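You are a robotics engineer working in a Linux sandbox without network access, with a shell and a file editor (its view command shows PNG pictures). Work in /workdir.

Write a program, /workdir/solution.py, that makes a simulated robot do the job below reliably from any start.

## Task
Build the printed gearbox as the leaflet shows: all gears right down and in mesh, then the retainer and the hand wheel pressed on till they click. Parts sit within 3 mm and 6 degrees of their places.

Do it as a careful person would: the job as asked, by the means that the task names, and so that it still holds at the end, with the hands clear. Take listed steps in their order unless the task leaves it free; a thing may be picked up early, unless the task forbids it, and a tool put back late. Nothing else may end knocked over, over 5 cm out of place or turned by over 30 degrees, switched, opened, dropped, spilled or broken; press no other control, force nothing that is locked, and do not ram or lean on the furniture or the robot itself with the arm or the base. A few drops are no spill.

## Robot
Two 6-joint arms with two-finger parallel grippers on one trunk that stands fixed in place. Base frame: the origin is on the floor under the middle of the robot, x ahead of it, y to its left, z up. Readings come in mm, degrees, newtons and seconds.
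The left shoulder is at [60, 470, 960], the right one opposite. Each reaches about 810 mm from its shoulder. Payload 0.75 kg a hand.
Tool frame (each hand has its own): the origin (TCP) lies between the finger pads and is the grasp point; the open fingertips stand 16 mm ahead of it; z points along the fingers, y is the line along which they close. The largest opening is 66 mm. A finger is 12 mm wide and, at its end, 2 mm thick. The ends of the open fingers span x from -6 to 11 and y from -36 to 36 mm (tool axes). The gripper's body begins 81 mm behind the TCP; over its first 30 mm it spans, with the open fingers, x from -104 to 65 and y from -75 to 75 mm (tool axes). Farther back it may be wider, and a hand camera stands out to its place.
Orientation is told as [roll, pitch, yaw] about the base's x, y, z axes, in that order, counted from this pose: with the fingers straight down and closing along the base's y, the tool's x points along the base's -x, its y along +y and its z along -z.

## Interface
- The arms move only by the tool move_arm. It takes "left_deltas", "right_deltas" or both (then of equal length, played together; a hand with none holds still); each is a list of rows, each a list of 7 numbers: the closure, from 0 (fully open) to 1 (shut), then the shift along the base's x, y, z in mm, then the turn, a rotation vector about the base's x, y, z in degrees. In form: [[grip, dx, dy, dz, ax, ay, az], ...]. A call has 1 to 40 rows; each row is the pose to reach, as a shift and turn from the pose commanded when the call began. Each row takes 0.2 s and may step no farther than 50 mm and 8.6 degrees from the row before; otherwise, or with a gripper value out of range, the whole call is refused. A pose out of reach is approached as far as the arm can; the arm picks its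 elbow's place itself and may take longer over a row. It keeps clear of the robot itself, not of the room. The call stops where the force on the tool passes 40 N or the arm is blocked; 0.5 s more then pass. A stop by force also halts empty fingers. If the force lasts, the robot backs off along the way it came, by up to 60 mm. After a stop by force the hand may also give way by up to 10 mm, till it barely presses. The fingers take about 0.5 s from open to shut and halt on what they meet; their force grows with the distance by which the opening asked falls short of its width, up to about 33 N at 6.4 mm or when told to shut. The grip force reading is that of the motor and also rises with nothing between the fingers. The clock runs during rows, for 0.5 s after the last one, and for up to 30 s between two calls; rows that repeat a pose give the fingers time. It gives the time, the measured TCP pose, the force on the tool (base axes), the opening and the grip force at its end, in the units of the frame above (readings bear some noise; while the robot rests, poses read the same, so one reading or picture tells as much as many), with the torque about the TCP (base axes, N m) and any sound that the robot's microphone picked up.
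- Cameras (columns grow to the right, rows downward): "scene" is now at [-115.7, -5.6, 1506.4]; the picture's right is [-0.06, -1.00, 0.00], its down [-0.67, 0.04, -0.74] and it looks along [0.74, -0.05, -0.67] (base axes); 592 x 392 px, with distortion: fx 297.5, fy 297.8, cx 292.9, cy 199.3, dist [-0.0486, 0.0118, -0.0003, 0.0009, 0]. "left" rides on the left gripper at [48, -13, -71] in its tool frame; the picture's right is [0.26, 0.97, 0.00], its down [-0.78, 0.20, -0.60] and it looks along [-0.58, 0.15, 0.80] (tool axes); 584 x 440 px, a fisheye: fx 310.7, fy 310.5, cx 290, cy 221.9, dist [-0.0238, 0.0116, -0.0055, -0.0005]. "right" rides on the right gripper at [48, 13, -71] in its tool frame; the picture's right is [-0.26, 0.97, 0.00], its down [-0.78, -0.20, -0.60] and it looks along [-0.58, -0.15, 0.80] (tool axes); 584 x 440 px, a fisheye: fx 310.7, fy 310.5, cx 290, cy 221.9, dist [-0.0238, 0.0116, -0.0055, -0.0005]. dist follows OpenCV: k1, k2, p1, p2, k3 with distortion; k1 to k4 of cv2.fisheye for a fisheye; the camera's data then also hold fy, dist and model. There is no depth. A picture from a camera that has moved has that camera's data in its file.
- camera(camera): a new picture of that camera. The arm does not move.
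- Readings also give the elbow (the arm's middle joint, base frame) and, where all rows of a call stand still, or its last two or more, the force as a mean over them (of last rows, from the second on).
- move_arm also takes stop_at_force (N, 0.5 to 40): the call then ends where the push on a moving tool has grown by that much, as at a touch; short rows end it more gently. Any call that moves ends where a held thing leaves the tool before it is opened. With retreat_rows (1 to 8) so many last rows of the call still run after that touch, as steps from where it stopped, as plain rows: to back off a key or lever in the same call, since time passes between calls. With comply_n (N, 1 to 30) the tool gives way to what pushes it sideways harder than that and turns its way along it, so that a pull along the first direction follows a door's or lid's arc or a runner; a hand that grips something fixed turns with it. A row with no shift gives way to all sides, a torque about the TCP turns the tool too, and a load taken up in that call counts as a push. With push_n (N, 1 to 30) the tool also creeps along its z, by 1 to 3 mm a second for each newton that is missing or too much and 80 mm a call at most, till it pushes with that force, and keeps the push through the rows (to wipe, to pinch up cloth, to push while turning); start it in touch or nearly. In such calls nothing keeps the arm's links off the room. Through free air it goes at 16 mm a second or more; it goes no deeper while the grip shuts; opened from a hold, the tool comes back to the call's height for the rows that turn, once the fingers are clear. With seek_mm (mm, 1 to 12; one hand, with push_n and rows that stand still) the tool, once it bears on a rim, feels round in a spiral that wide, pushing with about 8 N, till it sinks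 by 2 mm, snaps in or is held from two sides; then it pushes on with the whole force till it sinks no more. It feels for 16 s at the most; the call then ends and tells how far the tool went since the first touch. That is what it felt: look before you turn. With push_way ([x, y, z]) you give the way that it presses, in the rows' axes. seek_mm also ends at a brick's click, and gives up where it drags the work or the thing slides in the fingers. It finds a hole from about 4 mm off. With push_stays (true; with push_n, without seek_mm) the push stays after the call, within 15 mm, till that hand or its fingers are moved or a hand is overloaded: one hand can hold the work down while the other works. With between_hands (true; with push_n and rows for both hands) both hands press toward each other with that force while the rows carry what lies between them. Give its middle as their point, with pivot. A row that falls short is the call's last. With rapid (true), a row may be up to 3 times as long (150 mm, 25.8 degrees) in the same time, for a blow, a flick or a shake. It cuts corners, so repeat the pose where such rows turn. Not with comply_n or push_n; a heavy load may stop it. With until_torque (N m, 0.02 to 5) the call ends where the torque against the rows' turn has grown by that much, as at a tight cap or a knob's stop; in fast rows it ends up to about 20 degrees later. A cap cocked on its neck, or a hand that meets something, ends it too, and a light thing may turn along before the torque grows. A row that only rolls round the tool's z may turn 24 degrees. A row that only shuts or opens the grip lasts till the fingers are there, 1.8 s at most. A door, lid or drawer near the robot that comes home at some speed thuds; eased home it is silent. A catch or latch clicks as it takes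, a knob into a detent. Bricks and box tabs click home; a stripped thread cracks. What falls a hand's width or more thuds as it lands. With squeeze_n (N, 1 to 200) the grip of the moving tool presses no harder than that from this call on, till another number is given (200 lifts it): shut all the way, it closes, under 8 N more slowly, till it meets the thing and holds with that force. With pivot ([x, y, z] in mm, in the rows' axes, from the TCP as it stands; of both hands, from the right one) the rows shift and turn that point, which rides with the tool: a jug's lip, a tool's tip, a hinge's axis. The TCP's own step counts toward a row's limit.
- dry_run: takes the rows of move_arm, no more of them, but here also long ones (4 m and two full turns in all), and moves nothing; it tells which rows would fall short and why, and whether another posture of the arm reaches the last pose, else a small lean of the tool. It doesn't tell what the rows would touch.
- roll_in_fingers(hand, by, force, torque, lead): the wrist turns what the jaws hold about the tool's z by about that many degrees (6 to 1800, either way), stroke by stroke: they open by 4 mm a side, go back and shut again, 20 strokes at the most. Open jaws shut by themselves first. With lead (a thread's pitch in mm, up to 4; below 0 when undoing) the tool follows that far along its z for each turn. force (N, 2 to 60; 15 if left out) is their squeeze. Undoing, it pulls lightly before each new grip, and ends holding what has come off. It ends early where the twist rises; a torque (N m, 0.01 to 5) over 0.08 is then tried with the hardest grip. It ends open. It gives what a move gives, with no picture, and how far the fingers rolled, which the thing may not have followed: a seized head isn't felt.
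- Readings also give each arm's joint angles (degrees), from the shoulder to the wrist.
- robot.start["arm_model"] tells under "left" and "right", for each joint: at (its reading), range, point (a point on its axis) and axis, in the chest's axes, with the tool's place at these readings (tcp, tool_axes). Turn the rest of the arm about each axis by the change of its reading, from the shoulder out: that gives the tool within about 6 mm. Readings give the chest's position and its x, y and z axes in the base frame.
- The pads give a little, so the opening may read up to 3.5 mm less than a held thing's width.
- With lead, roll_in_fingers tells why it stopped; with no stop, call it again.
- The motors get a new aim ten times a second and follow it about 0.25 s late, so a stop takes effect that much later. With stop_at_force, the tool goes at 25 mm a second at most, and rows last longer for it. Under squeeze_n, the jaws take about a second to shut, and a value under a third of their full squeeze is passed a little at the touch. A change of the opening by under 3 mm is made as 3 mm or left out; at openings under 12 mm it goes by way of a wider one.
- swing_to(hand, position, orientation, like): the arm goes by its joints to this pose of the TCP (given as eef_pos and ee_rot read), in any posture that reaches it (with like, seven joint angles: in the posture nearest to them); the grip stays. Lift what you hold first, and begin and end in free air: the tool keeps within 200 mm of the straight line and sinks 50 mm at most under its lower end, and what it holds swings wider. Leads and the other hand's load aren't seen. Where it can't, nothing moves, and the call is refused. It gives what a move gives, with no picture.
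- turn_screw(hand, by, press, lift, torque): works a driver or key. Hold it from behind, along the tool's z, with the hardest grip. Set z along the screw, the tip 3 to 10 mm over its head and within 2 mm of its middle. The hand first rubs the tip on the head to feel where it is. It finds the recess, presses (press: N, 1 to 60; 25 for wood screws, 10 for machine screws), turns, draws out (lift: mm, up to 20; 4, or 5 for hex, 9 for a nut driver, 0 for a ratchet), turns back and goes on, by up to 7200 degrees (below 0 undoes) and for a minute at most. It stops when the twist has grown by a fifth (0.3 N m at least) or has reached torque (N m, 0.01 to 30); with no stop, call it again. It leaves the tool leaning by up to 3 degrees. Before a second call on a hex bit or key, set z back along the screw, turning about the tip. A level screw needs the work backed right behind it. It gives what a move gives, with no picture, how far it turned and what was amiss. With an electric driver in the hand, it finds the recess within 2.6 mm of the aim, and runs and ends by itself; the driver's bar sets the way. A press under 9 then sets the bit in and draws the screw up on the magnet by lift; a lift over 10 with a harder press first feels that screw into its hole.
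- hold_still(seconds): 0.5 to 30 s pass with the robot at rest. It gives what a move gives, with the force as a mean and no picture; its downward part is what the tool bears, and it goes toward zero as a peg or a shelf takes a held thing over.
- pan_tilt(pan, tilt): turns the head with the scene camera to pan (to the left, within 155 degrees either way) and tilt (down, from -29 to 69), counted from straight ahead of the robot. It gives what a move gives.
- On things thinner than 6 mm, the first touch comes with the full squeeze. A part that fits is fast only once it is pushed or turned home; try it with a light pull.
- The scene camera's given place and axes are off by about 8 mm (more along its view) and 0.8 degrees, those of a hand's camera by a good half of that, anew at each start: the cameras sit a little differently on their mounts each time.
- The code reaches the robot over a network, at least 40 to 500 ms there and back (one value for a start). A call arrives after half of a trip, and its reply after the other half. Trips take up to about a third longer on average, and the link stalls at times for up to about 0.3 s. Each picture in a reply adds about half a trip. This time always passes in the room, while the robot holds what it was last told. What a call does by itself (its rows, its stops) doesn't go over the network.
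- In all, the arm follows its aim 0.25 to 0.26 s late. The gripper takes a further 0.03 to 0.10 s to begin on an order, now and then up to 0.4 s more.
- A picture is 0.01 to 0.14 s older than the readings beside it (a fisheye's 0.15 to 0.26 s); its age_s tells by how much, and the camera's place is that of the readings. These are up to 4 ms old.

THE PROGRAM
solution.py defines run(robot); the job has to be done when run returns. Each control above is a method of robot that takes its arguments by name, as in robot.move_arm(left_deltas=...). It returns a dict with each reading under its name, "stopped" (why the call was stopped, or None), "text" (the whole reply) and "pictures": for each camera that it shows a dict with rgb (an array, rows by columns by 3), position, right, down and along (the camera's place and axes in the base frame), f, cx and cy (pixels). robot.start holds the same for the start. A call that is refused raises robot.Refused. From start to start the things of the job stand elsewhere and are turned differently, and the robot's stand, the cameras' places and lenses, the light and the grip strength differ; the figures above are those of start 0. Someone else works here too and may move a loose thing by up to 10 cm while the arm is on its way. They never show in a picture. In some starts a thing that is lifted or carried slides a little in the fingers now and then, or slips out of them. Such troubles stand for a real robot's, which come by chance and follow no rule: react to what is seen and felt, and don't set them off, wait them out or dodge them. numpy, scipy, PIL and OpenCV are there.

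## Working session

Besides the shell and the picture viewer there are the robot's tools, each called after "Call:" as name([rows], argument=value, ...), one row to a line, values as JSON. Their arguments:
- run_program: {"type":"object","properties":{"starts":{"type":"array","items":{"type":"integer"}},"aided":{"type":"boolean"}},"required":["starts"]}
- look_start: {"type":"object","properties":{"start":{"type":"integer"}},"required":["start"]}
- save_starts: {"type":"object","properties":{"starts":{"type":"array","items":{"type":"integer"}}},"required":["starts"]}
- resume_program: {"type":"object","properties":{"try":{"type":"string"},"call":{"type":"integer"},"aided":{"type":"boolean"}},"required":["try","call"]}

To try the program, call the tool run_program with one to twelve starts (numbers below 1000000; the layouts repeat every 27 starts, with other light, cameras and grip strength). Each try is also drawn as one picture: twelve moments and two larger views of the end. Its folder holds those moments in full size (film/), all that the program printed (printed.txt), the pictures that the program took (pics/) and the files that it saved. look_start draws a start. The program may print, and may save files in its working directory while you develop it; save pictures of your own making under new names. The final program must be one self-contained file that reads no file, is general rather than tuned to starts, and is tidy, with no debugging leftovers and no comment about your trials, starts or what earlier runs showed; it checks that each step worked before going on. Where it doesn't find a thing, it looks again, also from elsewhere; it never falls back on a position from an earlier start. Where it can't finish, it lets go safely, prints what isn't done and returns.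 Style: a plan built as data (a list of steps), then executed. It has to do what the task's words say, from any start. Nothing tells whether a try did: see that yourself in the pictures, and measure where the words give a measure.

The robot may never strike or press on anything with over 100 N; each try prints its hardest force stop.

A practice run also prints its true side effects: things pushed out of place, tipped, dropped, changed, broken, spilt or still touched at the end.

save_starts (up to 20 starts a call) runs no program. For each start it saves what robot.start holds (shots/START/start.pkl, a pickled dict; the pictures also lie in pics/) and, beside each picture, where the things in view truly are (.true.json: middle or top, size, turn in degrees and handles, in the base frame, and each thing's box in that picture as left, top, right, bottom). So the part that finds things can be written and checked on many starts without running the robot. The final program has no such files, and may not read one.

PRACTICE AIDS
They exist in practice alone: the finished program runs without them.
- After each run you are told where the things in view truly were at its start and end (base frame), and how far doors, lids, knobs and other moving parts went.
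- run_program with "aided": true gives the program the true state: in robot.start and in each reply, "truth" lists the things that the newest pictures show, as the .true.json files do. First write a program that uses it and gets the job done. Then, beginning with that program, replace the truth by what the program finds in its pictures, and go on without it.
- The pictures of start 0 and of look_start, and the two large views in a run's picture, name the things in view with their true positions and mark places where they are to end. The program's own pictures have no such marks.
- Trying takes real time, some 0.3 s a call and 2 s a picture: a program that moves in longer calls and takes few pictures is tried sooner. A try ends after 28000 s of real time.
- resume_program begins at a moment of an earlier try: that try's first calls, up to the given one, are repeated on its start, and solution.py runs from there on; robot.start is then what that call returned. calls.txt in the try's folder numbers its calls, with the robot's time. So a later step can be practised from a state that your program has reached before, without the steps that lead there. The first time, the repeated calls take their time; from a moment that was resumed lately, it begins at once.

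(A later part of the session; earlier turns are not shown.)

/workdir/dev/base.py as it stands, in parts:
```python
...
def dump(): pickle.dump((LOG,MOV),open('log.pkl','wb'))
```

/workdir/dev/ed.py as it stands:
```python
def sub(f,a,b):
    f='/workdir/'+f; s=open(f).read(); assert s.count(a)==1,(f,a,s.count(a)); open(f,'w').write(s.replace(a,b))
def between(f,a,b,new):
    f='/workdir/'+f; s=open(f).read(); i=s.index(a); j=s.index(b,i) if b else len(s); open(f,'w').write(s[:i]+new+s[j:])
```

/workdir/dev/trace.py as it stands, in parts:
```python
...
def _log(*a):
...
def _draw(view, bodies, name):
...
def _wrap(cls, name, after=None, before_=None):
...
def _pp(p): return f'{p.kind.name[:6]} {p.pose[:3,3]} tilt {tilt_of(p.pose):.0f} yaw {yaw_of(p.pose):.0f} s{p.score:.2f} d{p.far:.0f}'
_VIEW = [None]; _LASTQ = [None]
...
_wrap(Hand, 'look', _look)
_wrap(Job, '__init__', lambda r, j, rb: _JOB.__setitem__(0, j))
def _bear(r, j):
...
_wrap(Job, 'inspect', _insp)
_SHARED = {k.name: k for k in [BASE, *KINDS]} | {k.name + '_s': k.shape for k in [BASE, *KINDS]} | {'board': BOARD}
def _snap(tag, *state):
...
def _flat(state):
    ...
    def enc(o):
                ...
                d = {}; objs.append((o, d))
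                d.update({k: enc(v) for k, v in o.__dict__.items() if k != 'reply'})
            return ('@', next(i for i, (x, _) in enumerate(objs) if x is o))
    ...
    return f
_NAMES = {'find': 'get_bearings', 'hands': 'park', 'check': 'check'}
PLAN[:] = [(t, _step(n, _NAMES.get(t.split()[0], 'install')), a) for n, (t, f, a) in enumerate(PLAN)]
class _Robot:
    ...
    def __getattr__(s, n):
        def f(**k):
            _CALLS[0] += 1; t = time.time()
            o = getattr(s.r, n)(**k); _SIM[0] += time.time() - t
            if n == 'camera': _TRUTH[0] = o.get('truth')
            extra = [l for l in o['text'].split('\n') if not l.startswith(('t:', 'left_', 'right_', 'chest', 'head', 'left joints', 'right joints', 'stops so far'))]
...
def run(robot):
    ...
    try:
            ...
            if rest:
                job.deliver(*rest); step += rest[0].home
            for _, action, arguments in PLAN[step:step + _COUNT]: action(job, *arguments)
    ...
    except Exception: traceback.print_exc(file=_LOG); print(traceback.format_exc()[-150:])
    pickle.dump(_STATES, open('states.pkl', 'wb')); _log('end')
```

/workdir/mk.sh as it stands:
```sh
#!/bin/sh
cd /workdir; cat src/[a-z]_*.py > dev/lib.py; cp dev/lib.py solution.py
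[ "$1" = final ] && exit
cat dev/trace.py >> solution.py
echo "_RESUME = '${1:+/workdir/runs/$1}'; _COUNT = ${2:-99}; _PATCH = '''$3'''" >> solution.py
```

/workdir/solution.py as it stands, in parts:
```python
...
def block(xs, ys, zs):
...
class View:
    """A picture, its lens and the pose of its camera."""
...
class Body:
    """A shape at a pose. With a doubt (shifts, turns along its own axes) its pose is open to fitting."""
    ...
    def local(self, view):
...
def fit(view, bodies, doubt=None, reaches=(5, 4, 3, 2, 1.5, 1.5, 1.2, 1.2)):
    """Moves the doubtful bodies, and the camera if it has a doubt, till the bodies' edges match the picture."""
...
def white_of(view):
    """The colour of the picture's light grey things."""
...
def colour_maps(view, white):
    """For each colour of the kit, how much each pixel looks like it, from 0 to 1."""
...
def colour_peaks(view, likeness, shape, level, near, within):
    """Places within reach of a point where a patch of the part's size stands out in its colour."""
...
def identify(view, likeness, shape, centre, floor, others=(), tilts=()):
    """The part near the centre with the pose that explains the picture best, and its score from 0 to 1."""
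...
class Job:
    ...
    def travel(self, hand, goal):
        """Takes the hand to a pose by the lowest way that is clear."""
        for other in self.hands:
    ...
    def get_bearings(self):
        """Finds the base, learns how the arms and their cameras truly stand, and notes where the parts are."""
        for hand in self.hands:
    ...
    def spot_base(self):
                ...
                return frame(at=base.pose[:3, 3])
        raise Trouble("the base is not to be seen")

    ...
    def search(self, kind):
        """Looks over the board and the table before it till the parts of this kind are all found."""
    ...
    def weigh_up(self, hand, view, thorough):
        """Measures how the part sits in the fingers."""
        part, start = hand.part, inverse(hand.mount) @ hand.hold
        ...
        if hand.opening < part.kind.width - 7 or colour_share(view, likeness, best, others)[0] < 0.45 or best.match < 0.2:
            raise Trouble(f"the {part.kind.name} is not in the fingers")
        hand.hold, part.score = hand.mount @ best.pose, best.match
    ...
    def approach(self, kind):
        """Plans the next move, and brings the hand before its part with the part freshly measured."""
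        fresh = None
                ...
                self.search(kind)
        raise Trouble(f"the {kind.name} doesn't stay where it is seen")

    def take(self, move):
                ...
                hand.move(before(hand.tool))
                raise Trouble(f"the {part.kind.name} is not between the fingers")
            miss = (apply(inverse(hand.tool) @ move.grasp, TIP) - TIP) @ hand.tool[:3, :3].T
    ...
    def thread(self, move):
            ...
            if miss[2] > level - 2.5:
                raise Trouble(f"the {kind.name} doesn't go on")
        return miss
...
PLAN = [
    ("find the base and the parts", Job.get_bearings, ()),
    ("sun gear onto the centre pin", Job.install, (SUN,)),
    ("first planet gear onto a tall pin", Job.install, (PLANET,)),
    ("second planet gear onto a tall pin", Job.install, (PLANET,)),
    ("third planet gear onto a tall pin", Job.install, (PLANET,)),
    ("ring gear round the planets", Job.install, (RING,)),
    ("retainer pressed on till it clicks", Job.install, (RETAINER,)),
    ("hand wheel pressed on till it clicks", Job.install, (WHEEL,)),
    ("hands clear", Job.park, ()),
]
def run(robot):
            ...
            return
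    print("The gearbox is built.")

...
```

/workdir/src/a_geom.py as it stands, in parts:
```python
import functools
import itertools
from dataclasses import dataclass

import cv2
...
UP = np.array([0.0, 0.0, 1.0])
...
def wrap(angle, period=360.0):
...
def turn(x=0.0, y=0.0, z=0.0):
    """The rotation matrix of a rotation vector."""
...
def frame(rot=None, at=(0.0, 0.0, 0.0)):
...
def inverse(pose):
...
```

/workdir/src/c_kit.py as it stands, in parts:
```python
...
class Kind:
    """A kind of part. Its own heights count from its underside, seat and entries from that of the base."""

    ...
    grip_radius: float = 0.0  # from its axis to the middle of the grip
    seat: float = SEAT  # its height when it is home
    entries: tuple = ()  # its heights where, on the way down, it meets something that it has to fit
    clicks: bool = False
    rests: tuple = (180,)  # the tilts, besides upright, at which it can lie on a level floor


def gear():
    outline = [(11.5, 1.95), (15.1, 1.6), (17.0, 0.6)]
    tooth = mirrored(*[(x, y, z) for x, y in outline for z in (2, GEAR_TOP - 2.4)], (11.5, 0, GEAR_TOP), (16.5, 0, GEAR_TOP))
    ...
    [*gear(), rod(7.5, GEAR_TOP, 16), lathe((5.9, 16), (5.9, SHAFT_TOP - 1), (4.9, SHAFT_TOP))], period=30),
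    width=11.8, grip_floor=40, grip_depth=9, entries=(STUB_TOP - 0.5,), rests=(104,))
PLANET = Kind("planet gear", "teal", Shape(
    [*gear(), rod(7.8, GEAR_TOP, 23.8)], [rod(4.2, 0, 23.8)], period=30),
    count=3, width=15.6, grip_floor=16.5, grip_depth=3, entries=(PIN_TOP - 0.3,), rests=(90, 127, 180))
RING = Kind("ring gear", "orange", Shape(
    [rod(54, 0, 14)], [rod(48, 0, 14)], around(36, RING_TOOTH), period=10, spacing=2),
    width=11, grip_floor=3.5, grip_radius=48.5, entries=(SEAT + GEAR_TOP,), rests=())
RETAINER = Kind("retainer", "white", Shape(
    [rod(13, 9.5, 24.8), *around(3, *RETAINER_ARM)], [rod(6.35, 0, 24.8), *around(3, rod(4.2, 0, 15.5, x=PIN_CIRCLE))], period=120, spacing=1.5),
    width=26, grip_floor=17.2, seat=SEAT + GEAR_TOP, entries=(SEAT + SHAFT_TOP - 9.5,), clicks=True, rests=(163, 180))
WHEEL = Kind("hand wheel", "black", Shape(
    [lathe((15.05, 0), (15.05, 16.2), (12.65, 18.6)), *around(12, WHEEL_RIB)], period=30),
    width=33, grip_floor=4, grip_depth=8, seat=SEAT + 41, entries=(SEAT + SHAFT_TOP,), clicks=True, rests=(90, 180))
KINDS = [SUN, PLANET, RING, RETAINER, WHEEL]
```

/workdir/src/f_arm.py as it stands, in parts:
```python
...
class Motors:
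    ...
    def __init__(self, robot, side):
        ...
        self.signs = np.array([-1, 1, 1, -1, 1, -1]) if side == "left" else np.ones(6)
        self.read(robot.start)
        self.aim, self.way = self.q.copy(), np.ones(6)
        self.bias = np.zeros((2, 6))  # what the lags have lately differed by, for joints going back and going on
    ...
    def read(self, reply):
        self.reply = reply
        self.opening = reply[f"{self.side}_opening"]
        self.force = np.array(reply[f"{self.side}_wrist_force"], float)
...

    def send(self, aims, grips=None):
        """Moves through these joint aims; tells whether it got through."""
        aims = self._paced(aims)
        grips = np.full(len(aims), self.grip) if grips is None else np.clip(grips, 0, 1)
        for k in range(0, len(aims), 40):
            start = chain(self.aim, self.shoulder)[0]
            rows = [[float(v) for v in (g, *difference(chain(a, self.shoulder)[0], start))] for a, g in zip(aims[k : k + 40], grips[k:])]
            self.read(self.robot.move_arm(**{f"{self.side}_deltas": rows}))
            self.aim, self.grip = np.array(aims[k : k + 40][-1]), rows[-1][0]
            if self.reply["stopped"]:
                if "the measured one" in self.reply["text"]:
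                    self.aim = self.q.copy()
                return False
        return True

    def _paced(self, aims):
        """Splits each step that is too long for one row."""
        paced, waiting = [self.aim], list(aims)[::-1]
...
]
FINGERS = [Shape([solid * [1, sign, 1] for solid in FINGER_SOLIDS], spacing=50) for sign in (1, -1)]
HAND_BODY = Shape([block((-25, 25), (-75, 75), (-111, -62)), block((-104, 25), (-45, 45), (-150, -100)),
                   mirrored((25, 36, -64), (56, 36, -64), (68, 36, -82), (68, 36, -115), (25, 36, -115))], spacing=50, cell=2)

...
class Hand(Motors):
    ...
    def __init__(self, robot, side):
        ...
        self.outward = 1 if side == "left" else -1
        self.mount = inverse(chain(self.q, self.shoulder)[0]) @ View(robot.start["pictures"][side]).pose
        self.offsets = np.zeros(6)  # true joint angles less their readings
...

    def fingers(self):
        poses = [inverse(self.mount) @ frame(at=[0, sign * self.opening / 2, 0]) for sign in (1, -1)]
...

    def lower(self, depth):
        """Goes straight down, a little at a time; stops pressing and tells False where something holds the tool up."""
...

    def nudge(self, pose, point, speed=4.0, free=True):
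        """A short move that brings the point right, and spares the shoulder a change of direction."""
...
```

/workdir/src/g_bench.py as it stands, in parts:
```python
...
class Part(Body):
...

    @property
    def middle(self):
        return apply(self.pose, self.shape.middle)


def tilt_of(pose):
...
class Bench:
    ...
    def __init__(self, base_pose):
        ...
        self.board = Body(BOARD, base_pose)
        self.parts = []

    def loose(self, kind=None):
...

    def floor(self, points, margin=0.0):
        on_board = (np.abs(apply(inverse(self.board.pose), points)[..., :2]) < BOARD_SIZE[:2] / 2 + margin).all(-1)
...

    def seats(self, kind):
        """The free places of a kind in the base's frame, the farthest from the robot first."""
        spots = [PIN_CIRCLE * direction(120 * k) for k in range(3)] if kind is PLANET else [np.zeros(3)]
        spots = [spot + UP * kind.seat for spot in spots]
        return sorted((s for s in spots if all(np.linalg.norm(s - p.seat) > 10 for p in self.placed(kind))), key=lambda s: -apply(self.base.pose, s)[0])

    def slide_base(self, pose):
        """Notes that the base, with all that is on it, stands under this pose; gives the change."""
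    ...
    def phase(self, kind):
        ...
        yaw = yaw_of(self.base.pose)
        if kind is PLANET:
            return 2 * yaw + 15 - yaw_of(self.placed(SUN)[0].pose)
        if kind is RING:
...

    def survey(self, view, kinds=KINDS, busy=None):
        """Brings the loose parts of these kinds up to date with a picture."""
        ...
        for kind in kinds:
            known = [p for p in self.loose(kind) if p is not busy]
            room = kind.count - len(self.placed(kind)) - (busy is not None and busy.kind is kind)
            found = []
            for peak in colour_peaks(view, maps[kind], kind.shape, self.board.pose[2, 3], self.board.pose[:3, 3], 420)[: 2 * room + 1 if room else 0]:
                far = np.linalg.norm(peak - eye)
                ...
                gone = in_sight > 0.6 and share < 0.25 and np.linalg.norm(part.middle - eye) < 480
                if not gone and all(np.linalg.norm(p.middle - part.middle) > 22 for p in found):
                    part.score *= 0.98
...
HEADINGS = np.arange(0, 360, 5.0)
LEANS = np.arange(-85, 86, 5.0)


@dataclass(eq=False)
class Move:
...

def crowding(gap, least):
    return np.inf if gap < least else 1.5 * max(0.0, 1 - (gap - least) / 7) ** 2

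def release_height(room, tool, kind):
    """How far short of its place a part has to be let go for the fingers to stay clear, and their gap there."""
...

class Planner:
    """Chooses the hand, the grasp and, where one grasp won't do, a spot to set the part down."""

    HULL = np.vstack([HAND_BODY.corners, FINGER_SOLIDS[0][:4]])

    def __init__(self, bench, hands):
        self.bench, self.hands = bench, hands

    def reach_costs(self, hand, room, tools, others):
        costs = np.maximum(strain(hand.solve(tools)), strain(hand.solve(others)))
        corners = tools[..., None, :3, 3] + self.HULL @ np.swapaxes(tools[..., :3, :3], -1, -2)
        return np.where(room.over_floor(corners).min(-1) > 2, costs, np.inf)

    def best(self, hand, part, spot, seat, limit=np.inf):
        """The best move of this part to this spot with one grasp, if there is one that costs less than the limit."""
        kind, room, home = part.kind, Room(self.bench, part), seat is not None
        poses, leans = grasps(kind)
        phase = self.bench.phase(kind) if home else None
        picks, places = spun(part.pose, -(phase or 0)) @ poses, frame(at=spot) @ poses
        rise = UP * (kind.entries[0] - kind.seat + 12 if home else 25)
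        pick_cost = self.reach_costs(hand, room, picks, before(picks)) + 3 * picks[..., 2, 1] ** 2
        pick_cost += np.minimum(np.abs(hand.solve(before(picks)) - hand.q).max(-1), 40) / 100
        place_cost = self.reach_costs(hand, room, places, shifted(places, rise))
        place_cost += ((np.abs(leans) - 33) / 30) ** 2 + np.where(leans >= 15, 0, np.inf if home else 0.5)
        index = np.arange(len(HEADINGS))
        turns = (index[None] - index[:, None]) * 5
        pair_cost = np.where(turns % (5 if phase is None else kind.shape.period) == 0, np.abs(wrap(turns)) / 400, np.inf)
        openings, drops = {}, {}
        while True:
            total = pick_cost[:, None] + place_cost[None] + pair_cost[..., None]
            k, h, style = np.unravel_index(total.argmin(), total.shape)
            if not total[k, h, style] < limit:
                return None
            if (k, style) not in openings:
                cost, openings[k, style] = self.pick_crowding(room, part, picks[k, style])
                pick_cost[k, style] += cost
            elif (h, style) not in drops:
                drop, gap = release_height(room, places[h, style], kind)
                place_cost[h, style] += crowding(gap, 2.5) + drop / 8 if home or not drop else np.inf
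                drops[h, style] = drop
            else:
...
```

View /workdir/v/m.png

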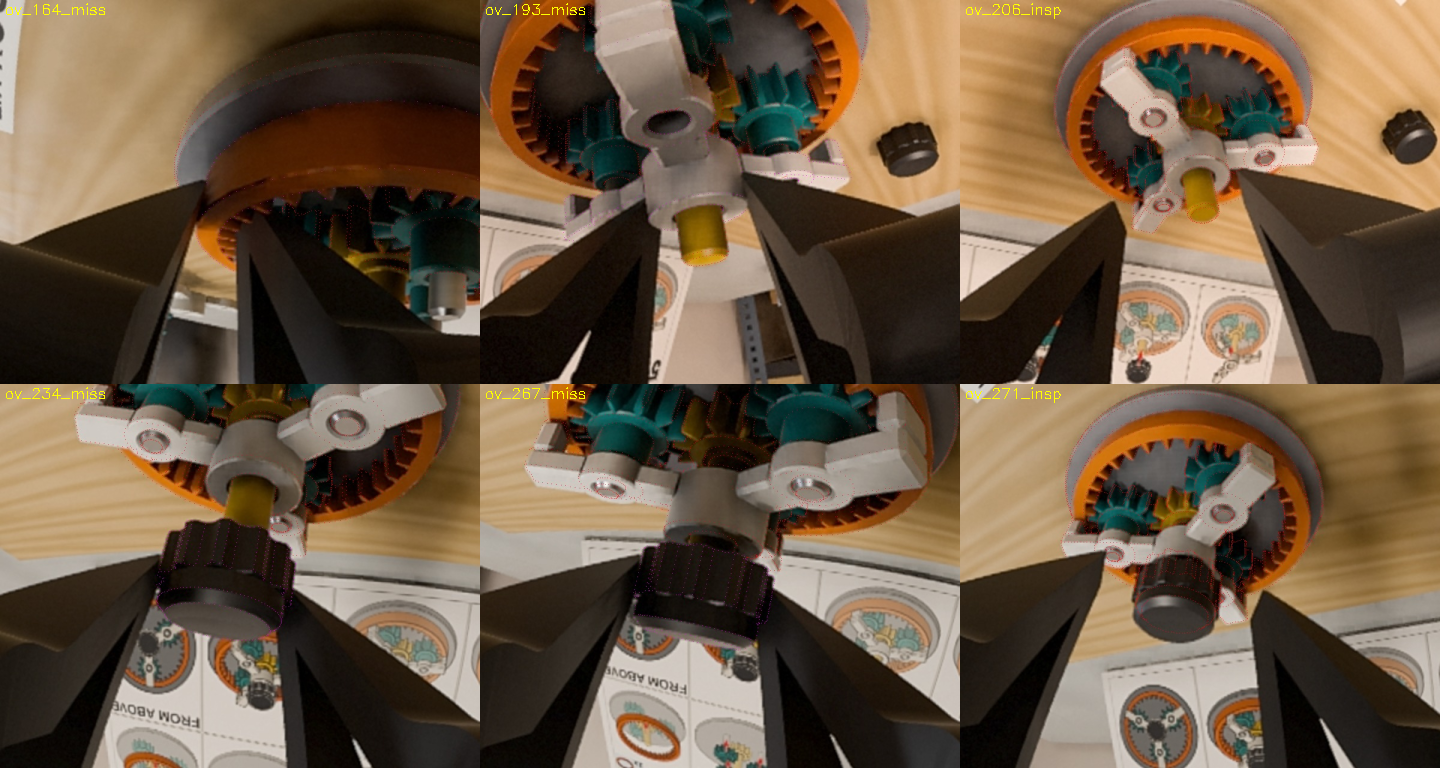

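View /workdir/runs/023_start3/film.png

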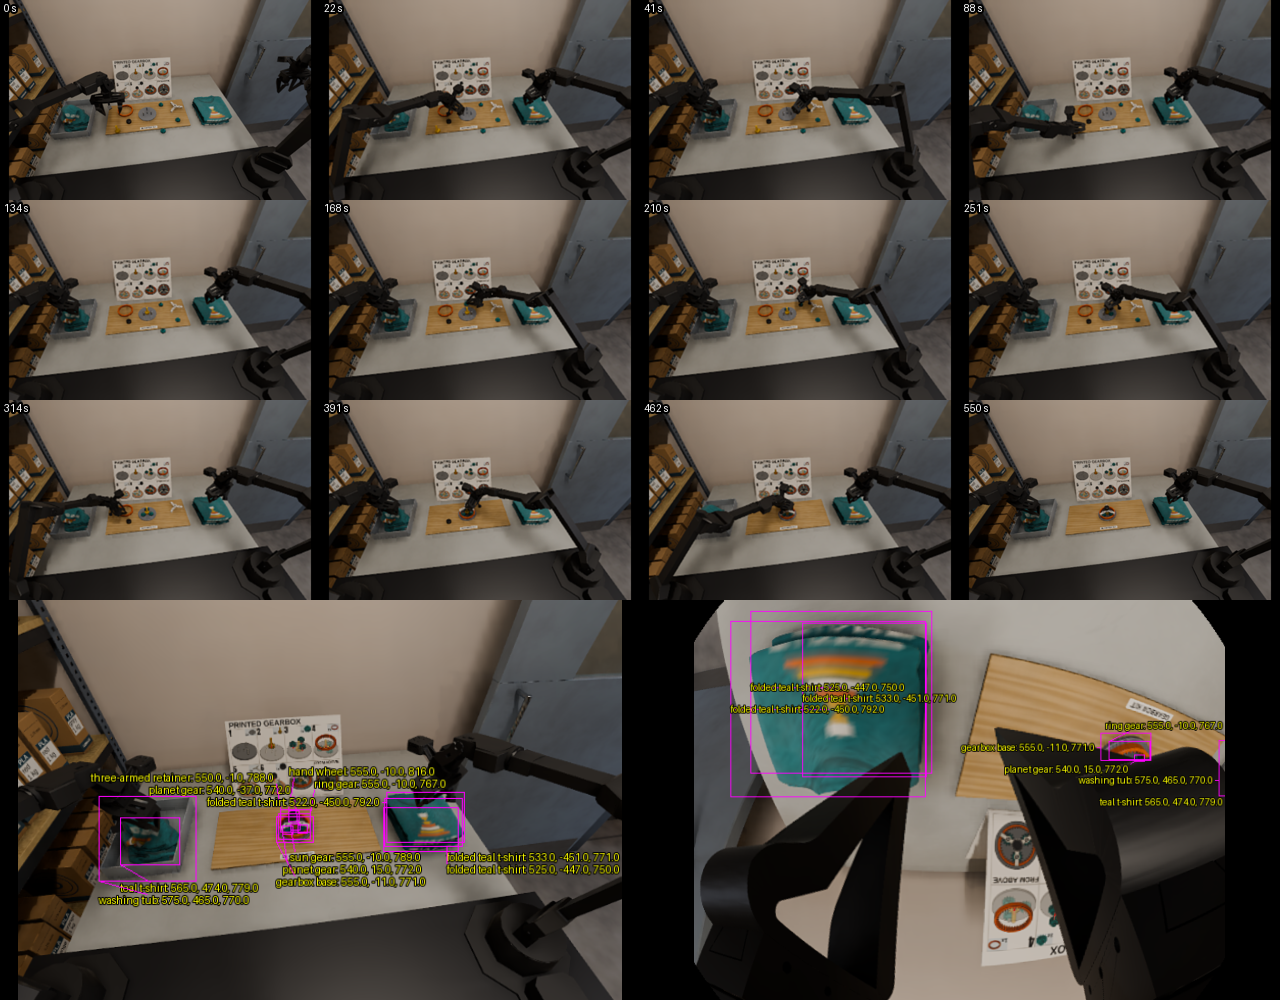

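```bash
cd /workdir; cp -r src dev/src_v1; cat > dev/e1.py <<'E'
from ed import *
f='src/c_kit.py'
between(f,"    seat: float = SEAT  #","def gear():",'''    seat: float = SEAT  # its height when it is home
    entry: float = 0.0  # its height where, on the way down, it meets what it has to fit
    play: float = 0.0  # degrees out of mesh that its pointed teeth put right
    clicks: bool = False
    rests: tuple = (180,)  # the tilts, besides upright, at which it can lie on a level floor


''')
sub(f,"seat and entries from","seat and entry from")
sub(f,"entries=(STUB_TOP - 0.5,)","entry=STUB_TOP - 0.5")
sub(f,"entries=(PIN_TOP - 0.3,)","entry=PIN_TOP - 0.3, play=6")
sub(f,"entries=(SEAT + GEAR_TOP,)","entry=SEAT + GEAR_TOP - 1")
sub(f,"seat=SEAT + GEAR_TOP, entries=(SEAT + SHAFT_TOP - 9.5,)","seat=25, entry=SEAT + SHAFT_TOP - 9.8")
sub(f,"seat=SEAT + 41, entries=(SEAT + SHAFT_TOP,)","seat=56.5, entry=SEAT + SHAFT_TOP")

f='src/f_arm.py'
sub(f,"        self.read(robot.start)\n","        self.clicked = False\n        self.read(robot.start)\n")
sub(f,"        self.reply = reply\n","        self.clicked |= bool(re.search(r\"heard:.*(snap|click)\", reply.get(\"text\", \"\")))\n")
sub('src/a_geom.py',"import itertools\n","import itertools\nimport re\n")
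between(f,"    def send(self","    def _paced(",'''    def send(self, aims, grips=None):
        """Moves through these joint aims; tells whether it got through."""
        aims = self._paced(aims)
        grips = np.full(len(aims), self.grip) if grips is None else np.clip(grips, 0, 1)
        for k in range(0, len(aims), 40):
            start = chain(self.aim, self.shoulder)[0]
            rows = [[float(v) for v in (g, *difference(chain(a, self.shoulder)[0], start))] for a, g in zip(aims[k : k + 40], grips[k:])]
            reply = self.robot.move_arm(**{f"{self.side}_deltas": rows})
            self.read(reply)
            self.aim, self.grip = np.array(aims[k : k + 40][-1]), rows[-1][0]
            if reply["stopped"] or "out of reach" in reply["text"]:
                self.relax()
            if reply["stopped"]:
                return False
        return True

''')
sub(f,"block((-104, 25), (-45, 45), (-150, -100)),\n","block((-104, 25), (-45, 45), (-150, -100)), block((-35, 35), (-35, 35), (-235, -150)),\n")
between(f,"    def lower(self","    def nudge(",'''    def lower(self, pose, step=2.5):
        """Goes down to the pose a little at a time; where something holds the tool up, it stops pressing and tells False."""
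        depth = max(self.tool[2, 3] - pose[2, 3], 0)
        for left in np.linspace(depth, 0, int(depth / step) + 2)[1:]:
            if not self.move(shifted(pose, UP * left), 3, False) or self.force[2] > 4.5 or self.tool[2, 3] - pose[2, 3] - left > 5:
                self.relax()
                return False
        return True

''')
sub(f,'''    def fingers(self):''','''    @property
    def holds(self):
        return self.part is not None and self.opening > self.part.kind.width - 5

    def fingers(self):''')

f='src/g_bench.py'
between(f,"    def seats(self","    def slide_base(",'''    def seats(self, kind):
        """The free places of a kind, in the base's frame."""
        spots = [PIN_CIRCLE * direction(120 * k) for k in range(3)] if kind is PLANET else [np.zeros(3)]
        spots = [spot + UP * kind.seat for spot in spots]
        return [s for s in spots if all(np.linalg.norm(s - p.seat) > 10 for p in self.placed(kind))]

''')
sub(f,'''        if kind is PLANET:
            return 2 * yaw''','''        if kind is PLANET and self.placed(SUN):
            return 2 * yaw''')
between(f,"def release_height","@@@" if 0 else None,'''class Planner:
    """Chooses the hand, the grasp and, where one grasp won't do, a spot to set the part down."""

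    HULL = np.vstack([HAND_BODY.corners, FINGER_SOLIDS[0][:4]])

    def __init__(self, bench, hands):
        self.bench, self.hands = bench, hands

    def reach_costs(self, hand, room, tools, others):
        costs = np.maximum(strain(hand.solve(tools)), strain(hand.solve(others)))
        corners = tools[..., None, :3, 3] + self.HULL @ np.swapaxes(tools[..., :3, :3], -1, -2)
        return np.where(room.over_floor(corners).min(-1) > 2, costs, np.inf)

    def place_costs(self, hand, room, tools, kind, home):
        return self.reach_costs(hand, room, tools, shifted(tools, UP * (kind.entry - kind.seat + 13 if home else 25)))

    @staticmethod
    def pick_crowding(room, part, tool):
        """What it costs to bring the fingers round the part, and how far to open them for it."""
        options = []
        for spare, cost in ((22, 0), (14, 0.3), (8, 0.9)):
            cloud = hand_cloud(part.kind.width + spare)
            own = (part.shape.tree.query(apply(inverse(part.pose) @ tool, cloud[0]), distance_upper_bound=8)[0] - cloud[1]).min()
            gap = min(room.gap(tool, cloud), room.gap(before(tool), cloud)) if own > 0.8 else 0
            options.append((cost + crowding(gap), part.kind.width + spare))
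            if options[-1][0] < cost + 0.3:
                break
        return min(options)

    @staticmethod
    def place_crowding(hand, room, tool, kind, home):
        """What it costs to take the fingers down to the place, and how far short of it they have to let go."""
        camera, tip = apply(shifted(tool, UP * (kind.entry - kind.seat)), np.array([hand.mount[:3, 3], TIP]))
        blind = home and room.tree.query(np.linspace(camera, tip, 20)[:16], distance_upper_bound=6)[0].min() < 6
        for drop in (0, 4, 8, 12, 16, 20) if home and kind is PLANET else (0,):
            gap = Room.AMPLE
            for rise, spare in ((0, 0), (0, RELEASE), (8, 0), (16, 0), (30, 0)):
                if gap > LEAST_GAP:
                    gap = min(gap, room.gap(shifted(tool, UP * (drop + rise)), hand_cloud(kind.width + spare)) + spare / 3)
            if gap > LEAST_GAP:
                break
        return crowding(gap) + drop / 8 + 1.5 * blind, drop

    def best(self, hand, part, spot, seat, limit=np.inf):
        """The best move of this part to this spot with one grasp, if there is one that costs less than the limit."""
        kind, room, home = part.kind, Room(self.bench, part), seat is not None
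        poses, leans = grasps(kind)
        phase = self.bench.phase(kind) if home else None
        picks, places = spun(part.pose, -(phase or 0)) @ poses, frame(at=spot) @ poses
        pick_cost = self.reach_costs(hand, room, picks, before(picks)) + 3 * picks[..., 2, 1] ** 2
        pick_cost += np.minimum(np.abs(hand.solve(before(picks)) - hand.q).max(-1), 40) / 100
        place_cost = self.place_costs(hand, room, places, kind, home)
        place_cost += ((np.abs(leans) - 33) / 30) ** 2 + np.where(leans >= 15, 0, np.inf if home else 0.5)
        index = np.arange(len(HEADINGS))
        turns = (index[None] - index[:, None]) * 5
        pair_cost = np.where(turns % (5 if phase is None else kind.shape.period) == 0, np.abs(wrap(turns)) / 400, np.inf)
        total = pick_cost[:, None] + place_cost[None] + pair_cost[..., None]
        openings, drops = {}, {}
        while True:
            k, h, style = np.unravel_index(total.argmin(), total.shape)
            if not total[k, h, style] < limit:
                return None
            if (h, style) not in drops:
                cost, drops[h, style] = self.place_crowding(hand, room, places[h, style], kind, home)
                total[:, h, style] += cost
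            elif (k, style) not in openings:
                cost, openings[k, style] = self.pick_crowding(room, part, picks[k, style])
                total[k, :, style] += cost
            else:
                hold = inverse(picks[k, style]) @ part.pose
                return Move(total[k, h, style], hand, part, hold, openings[k, style], places[h, style] @ hold, seat, drops[h, style])

    def direct(self, parts, seat, limit=np.inf):
        best = None
        for hand, part in itertools.product(self.hands, parts):
            best = self.best(hand, part, apply(self.bench.base.pose, seat), seat, best.cost if best else limit) or best
        return best

    def free_spots(self, part, near):
        """Level spots with room all round for a part, the nearest to a point first."""
        bench, radius = self.bench, np.linalg.norm(part.shape.skin[:, :2], axis=1).max()
        spots = apply(bench.board.pose, block(np.arange(-200, 100, 25.0), np.arange(-225, 226, 25.0), [0]))
        spots[:, 2] = bench.floor(spots)
        level = bench.floor(spots, radius + 10) == bench.floor(spots, -radius - 6)
        things = cKDTree(Room(bench, part).tree.data[:, :2])
        spots = spots[level & (things.query(spots[:, :2])[0] > radius + 22)]
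        return spots[np.argsort(np.linalg.norm(spots - near, axis=1))]

    def by_way_of(self, part, seat, limit=np.inf):
        """The best move of a part to a spot from which one more grasp takes it home."""
        best, good = None, 0
        for spot in self.free_spots(part, self.bench.base.pose[:3, 3]):
            for hand in self.hands:
                move = self.best(hand, part, spot, None, best.cost if best else limit)
                if move:
                    start, part.pose = part.pose, move.goal
                    onward = self.direct([part], seat, (best.cost if best else limit) - move.cost)
                    part.pose = start
                    if onward:
                        move.cost += onward.cost
                        best = move
            good += best is not None
            if good > 8:
                break
        return best

    def choose(self, kind, parts):
        """The next move for one of these parts, toward the free place that is hardest to reach."""
        shoulder = min((hand.shoulder for hand in self.hands), key=lambda s: np.linalg.norm(s - parts[0].middle))
        seat = max(self.bench.seats(kind), key=lambda s: np.linalg.norm(apply(self.bench.base.pose, s) - shoulder))
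        best = self.direct(parts, seat)
        if best is None or best.cost > 6:
            for part in parts:
                best = self.by_way_of(part, seat, best.cost - 2.5 * best.home if best else np.inf) or best
        return best

    def put(self, hand, spot, seat, like=None):
        """The best move to this spot of what the hand holds, as it holds it, and turned about like this pose."""
        kind, room, home = hand.part.kind, Room(self.bench, hand.part), seat is not None
        phase = self.bench.phase(kind) if home else None
        yaws = np.arange(0, 360, 2.5)
        goals = np.array([frame(turn(z=yaw + (phase or 0)), spot) for yaw in yaws])
        tools = goals @ inverse(hand.hold)
        costs = self.place_costs(hand, room, tools, kind, home)
        costs += np.abs(wrap(yaws + (phase or 0) - yaw_of(hand.tool @ hand.hold if like is None else like))) / 200
        if phase is not None:
            amiss = np.abs(wrap(yaws, kind.shape.period))
            costs += np.where(amiss <= kind.play, amiss / 15, np.inf)
        best = None
        for k in np.argsort(costs):
            if not costs[k] < (best.cost if best else np.inf):
                break
            cost, drop = self.place_crowding(hand, room, tools[k], kind, home)
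            if costs[k] + cost < (best.cost if best else np.inf):
                best = Move(costs[k] + cost, hand, hand.part, hand.hold, hand.opening, goals[k], seat, drop)
        return best

    def put_aside(self, hand):
        """A move that stands the held part on a free spot near by."""
        for spot in self.free_spots(hand.part, hand.tool[:3, 3]):
            move = self.put(hand, spot, None)
            if move and move.cost < 3:
                return move
        return None


''')
between(f,"def crowding(","class Planner",'''def crowding(gap):
    return np.inf if gap < LEAST_GAP else 1.5 * max(0.0, 1 - (gap - LEAST_GAP) / 7) ** 2


''')
sub(f,"LEANS = np.arange(-85, 86, 5.0)\n","LEANS = np.arange(-85, 86, 5.0)\nLEAST_GAP = 2.5\nRELEASE = 7.0  # how much wider than a part the fingers open to let it go\n")
E
cd dev; python3 e1.py; cd ..; cat > src/h_job.py <<'E'
# ---------------------------------------------------------------- getting about and looking

PARK = {side: frame(leaning(-25 * sign, 15), [390, 340 * sign, 1000]) for side, sign in (("left", 1), ("right", -1))}
FIRST_LOOKS = [(330, 0, 15), (250, 35, 25), (230, -30, 25), (215, 0, 38)]  # distance, heading off the arm's line, lean
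SWEEP = [(x, y, 0.0) for x in (40, -110, -230) for y in (-240, -120, 0, 120, 240)]  # where to search, from the board's middle


def find_base(view, near, within, levels, colours=()):
    """The base, as far as this picture tells its pose; parts of these colours may be on it."""
    maps, best, best_score = colour_maps(view, view.white), None, 0.5 - 0.1 * bool(colours)
    likeness = np.max([maps[colour] for colour in (BASE.colour, *colours)], axis=0)
    for level in levels:
        for peak in colour_peaks(view, likeness, BASE.shape, level, near, within)[:3]:
            body, score = identify(view, likeness, BASE.shape, peak, lambda _: level)
            if score > best_score:
                best, best_score = body, score
    return best


def calibrate(hands, sightings):
    """Finds the joints' offsets from sightings (hand, joint readings, base in the camera's frame); gives the base's pose."""
    mounts = [hand.mount for hand in hands]
    doubt = np.r_[30, 30, 30, 10, np.tile([0.4, 0.7, 0.7, 2, 2, 2, 0.4, 0.4, 0.4, 0.4, 0.4, 0.4], len(hands))]

    def sighted():
        return [hand.tool_at(q) @ hand.mount @ seen for hand, q, seen in sightings]

    def unpack(x):
        for hand, mount, own in zip(hands, mounts, x[4:].reshape(-1, 12)):
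            hand.offsets, hand.mount = own[:6], twist(own[6:]) @ mount
        return frame(turn(z=yaw_of(guess) + x[3]), guess[:3, 3] + x[:3])

    def misses(x):
        base = unpack(x)
        gaps = np.array([difference(spun(pose, wrap(yaw_of(pose) - yaw_of(base), 120) - yaw_of(pose) + yaw_of(base)), base) for pose in sighted()])
        return np.r_[(gaps / [0.8, 0.8, 0.8, 0.3, 0.3, 0.3]).ravel(), x / doubt]

    guess = sighted()[0]
    base = unpack(least_squares(misses, np.zeros(len(doubt)), loss="soft_l1", f_scale=2, x_scale=doubt).x)
    if sum(np.linalg.norm(pose[:3, 3] - base[:3, 3]) > 6 for pose in sighted()) > 1:
        raise Trouble("the base doesn't stay where it is seen")
    return base


class Scout:
    """Takes the hands about the bench, and keeps what is known of it up to date."""

    def __init__(self, robot):
        self.robot = robot
        self.hands = [Hand(robot, side) for side in ("left", "right")]
        self.bench = self.planner = None

    def travel(self, hand, goal):
        """Takes the hand to a pose, with the other one out of its way."""
        for other in self.hands:
            if other is not hand and np.linalg.norm(other.tool[:3, 3] - PARK[other.side][:3, 3]) > 40:
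                self.carry(other, PARK[other.side])
        self.carry(hand, goal)

    def carry(self, hand, goal):
        """Takes the hand to a pose by the lowest way that is clear."""
        hand.drift = np.eye(4)
        room, start = Room(self.bench, hand.part), hand.tool
        points, margins = hand_cloud(round(hand.opening))
        if hand.part:
            load = apply(hand.hold, hand.part.shape.skin[::3])
            points, margins = np.vstack([points, load]), np.r_[margins, np.zeros(len(load))]
        low, high = sorted([start[2, 3], goal[2, 3]])
        for level in [low, *np.arange(low + 15, high, 25), *(high + np.array([0, 12, 25, 40, 60, 85, 120, 160]))]:
            ups, downs = [[shifted(p, UP * rise) for rise in np.linspace(0, max(level - p[2, 3], 0), 4)] for p in (start, goal)]
            path = hand.solve(np.array(ups + downs[::-1]))
            path[:4] += hand.q - path[0]
            steps = int(np.linalg.norm(ups[-1][:3, 3] - downs[-1][:3, 3]) / 12 + np.abs(path[3] - path[4]).max() / 5) + 2
            across = (hand.tool_at(q) for q in np.linspace(path[3], path[4], steps))
            if path[:, 2].min() > 16 and all(room.gap(pose, (points, margins)) > 9 for pose in across):
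                keep = np.abs(np.diff(path, axis=0)).max(1) > 1e-3
                if keep.any() and not hand.follow(list(path[1:][keep]), 28):
                    raise Trouble(f"the {hand.side} arm was stopped on its way")
                return
        raise Trouble(f"there is no clear way for the {hand.side} arm")

    def view_of(self, point, far, height, heading=0, lean=25, hand=None):
        """A picture of a point by an empty hand, from about this far and with the fingertips at least this high over it."""
        options, room = [], Room(self.bench)
        for own in [hand] if hand else [h for h in self.hands if not h.part]:
            way = np.linalg.norm(own.tool[:3, 3] - point) / 250
            for turned, leaned, farther in itertools.product((0, -15, 15, -30, 30), (0, -10, 10, 20), (0, 25, 50, 90)):
                pose = own.aiming(point, far + farther, bearing(point - own.shoulder) + heading + turned, lean + leaned)
                cost = strain(own.solve(pose)) + abs(turned) / 30 + abs(leaned) / 20 + farther / 60 + way
                if apply(pose, TIP)[2] > point[2] + height and cost < np.inf:
                    options.append((cost, own, pose))
        for _, own, pose in sorted(options, key=lambda option: option[0]):
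            if room.gap(pose, hand_cloud(WIDEST)) > 12:
                self.travel(own, pose)
                if own.opening < WIDEST - 4:
                    own.set_opening(WIDEST)
                return own.look()
        raise Trouble("no hand can get a view")

    def spot_base(self):
        """The base's rough place, by the head's camera."""
        for tilt in (None, 45, 55, 35):
            if tilt:
                self.robot.pan_tilt(pan=0, tilt=tilt)
            view = View(self.robot.camera(camera="scene")["pictures"]["scene"])
            view.white = white_of(view)
            base = find_base(view, np.array([500.0, 0, 0]), 300, (720, 750, 780))
            if base:
                return frame(at=base.pose[:3, 3])
        raise Trouble("the base is not to be seen")

    def first_looks(self, hand):
        """Pictures of the base from several sides, by which the camera's place on the hand is measured too."""
        looks, mounts = [], []
        for far, heading, lean in FIRST_LOOKS:
            view = self.view_of(self.bench.base.pose[:3, 3], far, 105, heading * hand.outward, lean, hand)
            view.pose = hand.mount
            looks.append((hand, hand.q, view))
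            mounts.append(fit_mount(view, hand.opening))
        good = [untwist(inverse(hand.mount) @ mount) for mount, sharp in mounts if sharp > 0.85 * max(s for _, s in mounts)]
        hand.mount = hand.mount @ twist(np.median(good, axis=0))
        return looks

    def get_bearings(self):
        """Finds the base, learns how the arms and their cameras truly stand, and notes where the parts are."""
        for hand in self.hands:
            hand.set_opening(WIDEST)
            hand.swing(hand.solve(PARK[hand.side]))
        self.bench = bench = Bench(self.spot_base())
        looks, sightings = [look for hand in self.hands for look in self.first_looks(hand)], []
        for hand, q, view in looks:
            view.pose, view.fingers = hand.tool_at(q) @ hand.mount, hand.fingers()
            base = find_base(view, bench.base.pose[:3, 3], 70, [bench.base.pose[2, 3]])
            if base:
                base.doubt = (10, 10, 10, 5, 5, 5)
                fit(view, [base])
                base.pose = spun(base.pose, wrap(yaw_of(base.pose), 120) - yaw_of(base.pose))
                sightings.append((hand, q, base.local(view)))
        if any(sum(sighting[0] is hand for sighting in sightings) < 2 for hand in self.hands):
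            raise Trouble("the hands' cameras don't show the base")
        bench.base.pose = bench.board.pose = calibrate(self.hands, sightings)
        for hand, q, view in looks:
            view.pose, view.fingers = hand.tool_at(q) @ hand.mount, hand.fingers()
        for _, _, view in looks[:: len(FIRST_LOOKS)]:
            bench.board.doubt = (6, 6, 0.01, 0.01, 0.01, 1)
            fit(view, [bench.board], None, (8, 6, 4, 3, 2))
        for _, _, view in looks:
            bench.survey(view)
        self.planner = Planner(bench, self.hands)

    def examine(self, part):
        """Measures a loose part from near by, or forgets it if it isn't there."""
        part.far = np.inf
        self.bench.survey(self.view_of(part.middle, 165, 50, lean=20))
        self.bench.forget(part)

    def take_stock(self, kinds):
        """Searches till no part of these kinds is missing, and looks closely at those that seem to lie askew."""
        bench = self.bench
        for kind in kinds:
            near = bench.last_seen.get(kind, bench.base.pose[:3, 3])
            points = sorted(apply(bench.board.pose, np.array(SWEEP)), key=lambda point: np.linalg.norm(point - near))
            for point, far, heading in [(near, 210, 0), (near, 260, 35), *[(point, 250, 0) for point in points]]:
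                if sum(p.kind is kind for p in bench.parts) < kind.count:
                    with contextlib.suppress(Trouble):
                        bench.survey(self.view_of(np.r_[point[:2], bench.floor(point)], far, 90, heading, 20))
            for _ in range(2 * kind.count):
                doubtful = [p for p in bench.loose(kind) if p.far > 200 and (tilt_of(p.pose) > 5 or p.score < 0.6)]
                if doubtful:
                    self.examine(doubtful[0])

    def anchor(self, view, load=None):
        """Corrects the camera's pose and the base's by the picture; tells whether the work showed well enough."""
        bench, guess, placed = self.bench, view.pose, self.bench.placed()
        fixed, maps = [bench.base, *placed], colour_maps(view, view.white)
        poses = [body.pose for body in fixed]
        shades = [Body(load.shape, load.pose, held=True, used=False)] if load else []
        for part in placed:
            part.doubt = (0.1, 0.1, 0.3, 0.1, 0.1, 3)
        tried = []
        for shift, gear_turn in [(np.zeros(3), 0), *[(np.zeros(3), a) for a in (10, -10)], *[(7 * direction(a), 0) for a in range(0, 360, 60)]]:
            view.pose = shifted(guess, shift)
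            for part, pose in zip(placed, poses[1:]):
                part.pose = spun(pose, gear_turn * part.kind.gearing)
            fit(view, fixed + shades, (3, 3, 3, 0.6, 0.6, 1), (9, 7, 5, 4, 3, 2, 1.5, 1.2, 1.2))
            seen = sum(body.seen for body in fixed)
            tried.append((sum(body.match * body.seen for body in fixed) / max(seen, 120), view.pose, [part.pose for part in placed]))
            if len(tried) in (1, 3) and max(t[0] for t in tried) > (0.56 if len(tried) == 1 else 0.44):
                break
        match, view.pose, turned = max(tried, key=lambda t: t[0])
        for part, pose, new in zip(placed, poses[1:], turned):
            part.pose = frame(turn(z=yaw_of(new)), pose[:3, 3])
        shares = np.array([colour_share(view, maps[getattr(b, "kind", BASE).colour], b, [o for o in fixed + shades if o is not b]) for b in fixed])
        bench.match, bench.share = match, shares[:, 0] @ shares[:, 1] / (shares[:, 1].sum() + 1e-6)
        if match > 0.33 and bench.share > 0.55:
            view.pose = bench.slide_base(guess @ inverse(view.pose) @ bench.base.pose) @ view.pose
            return True
        view.pose = guess
        for body, pose in zip(fixed, poses):
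            body.pose = pose
        return False

    def view_of_work(self):
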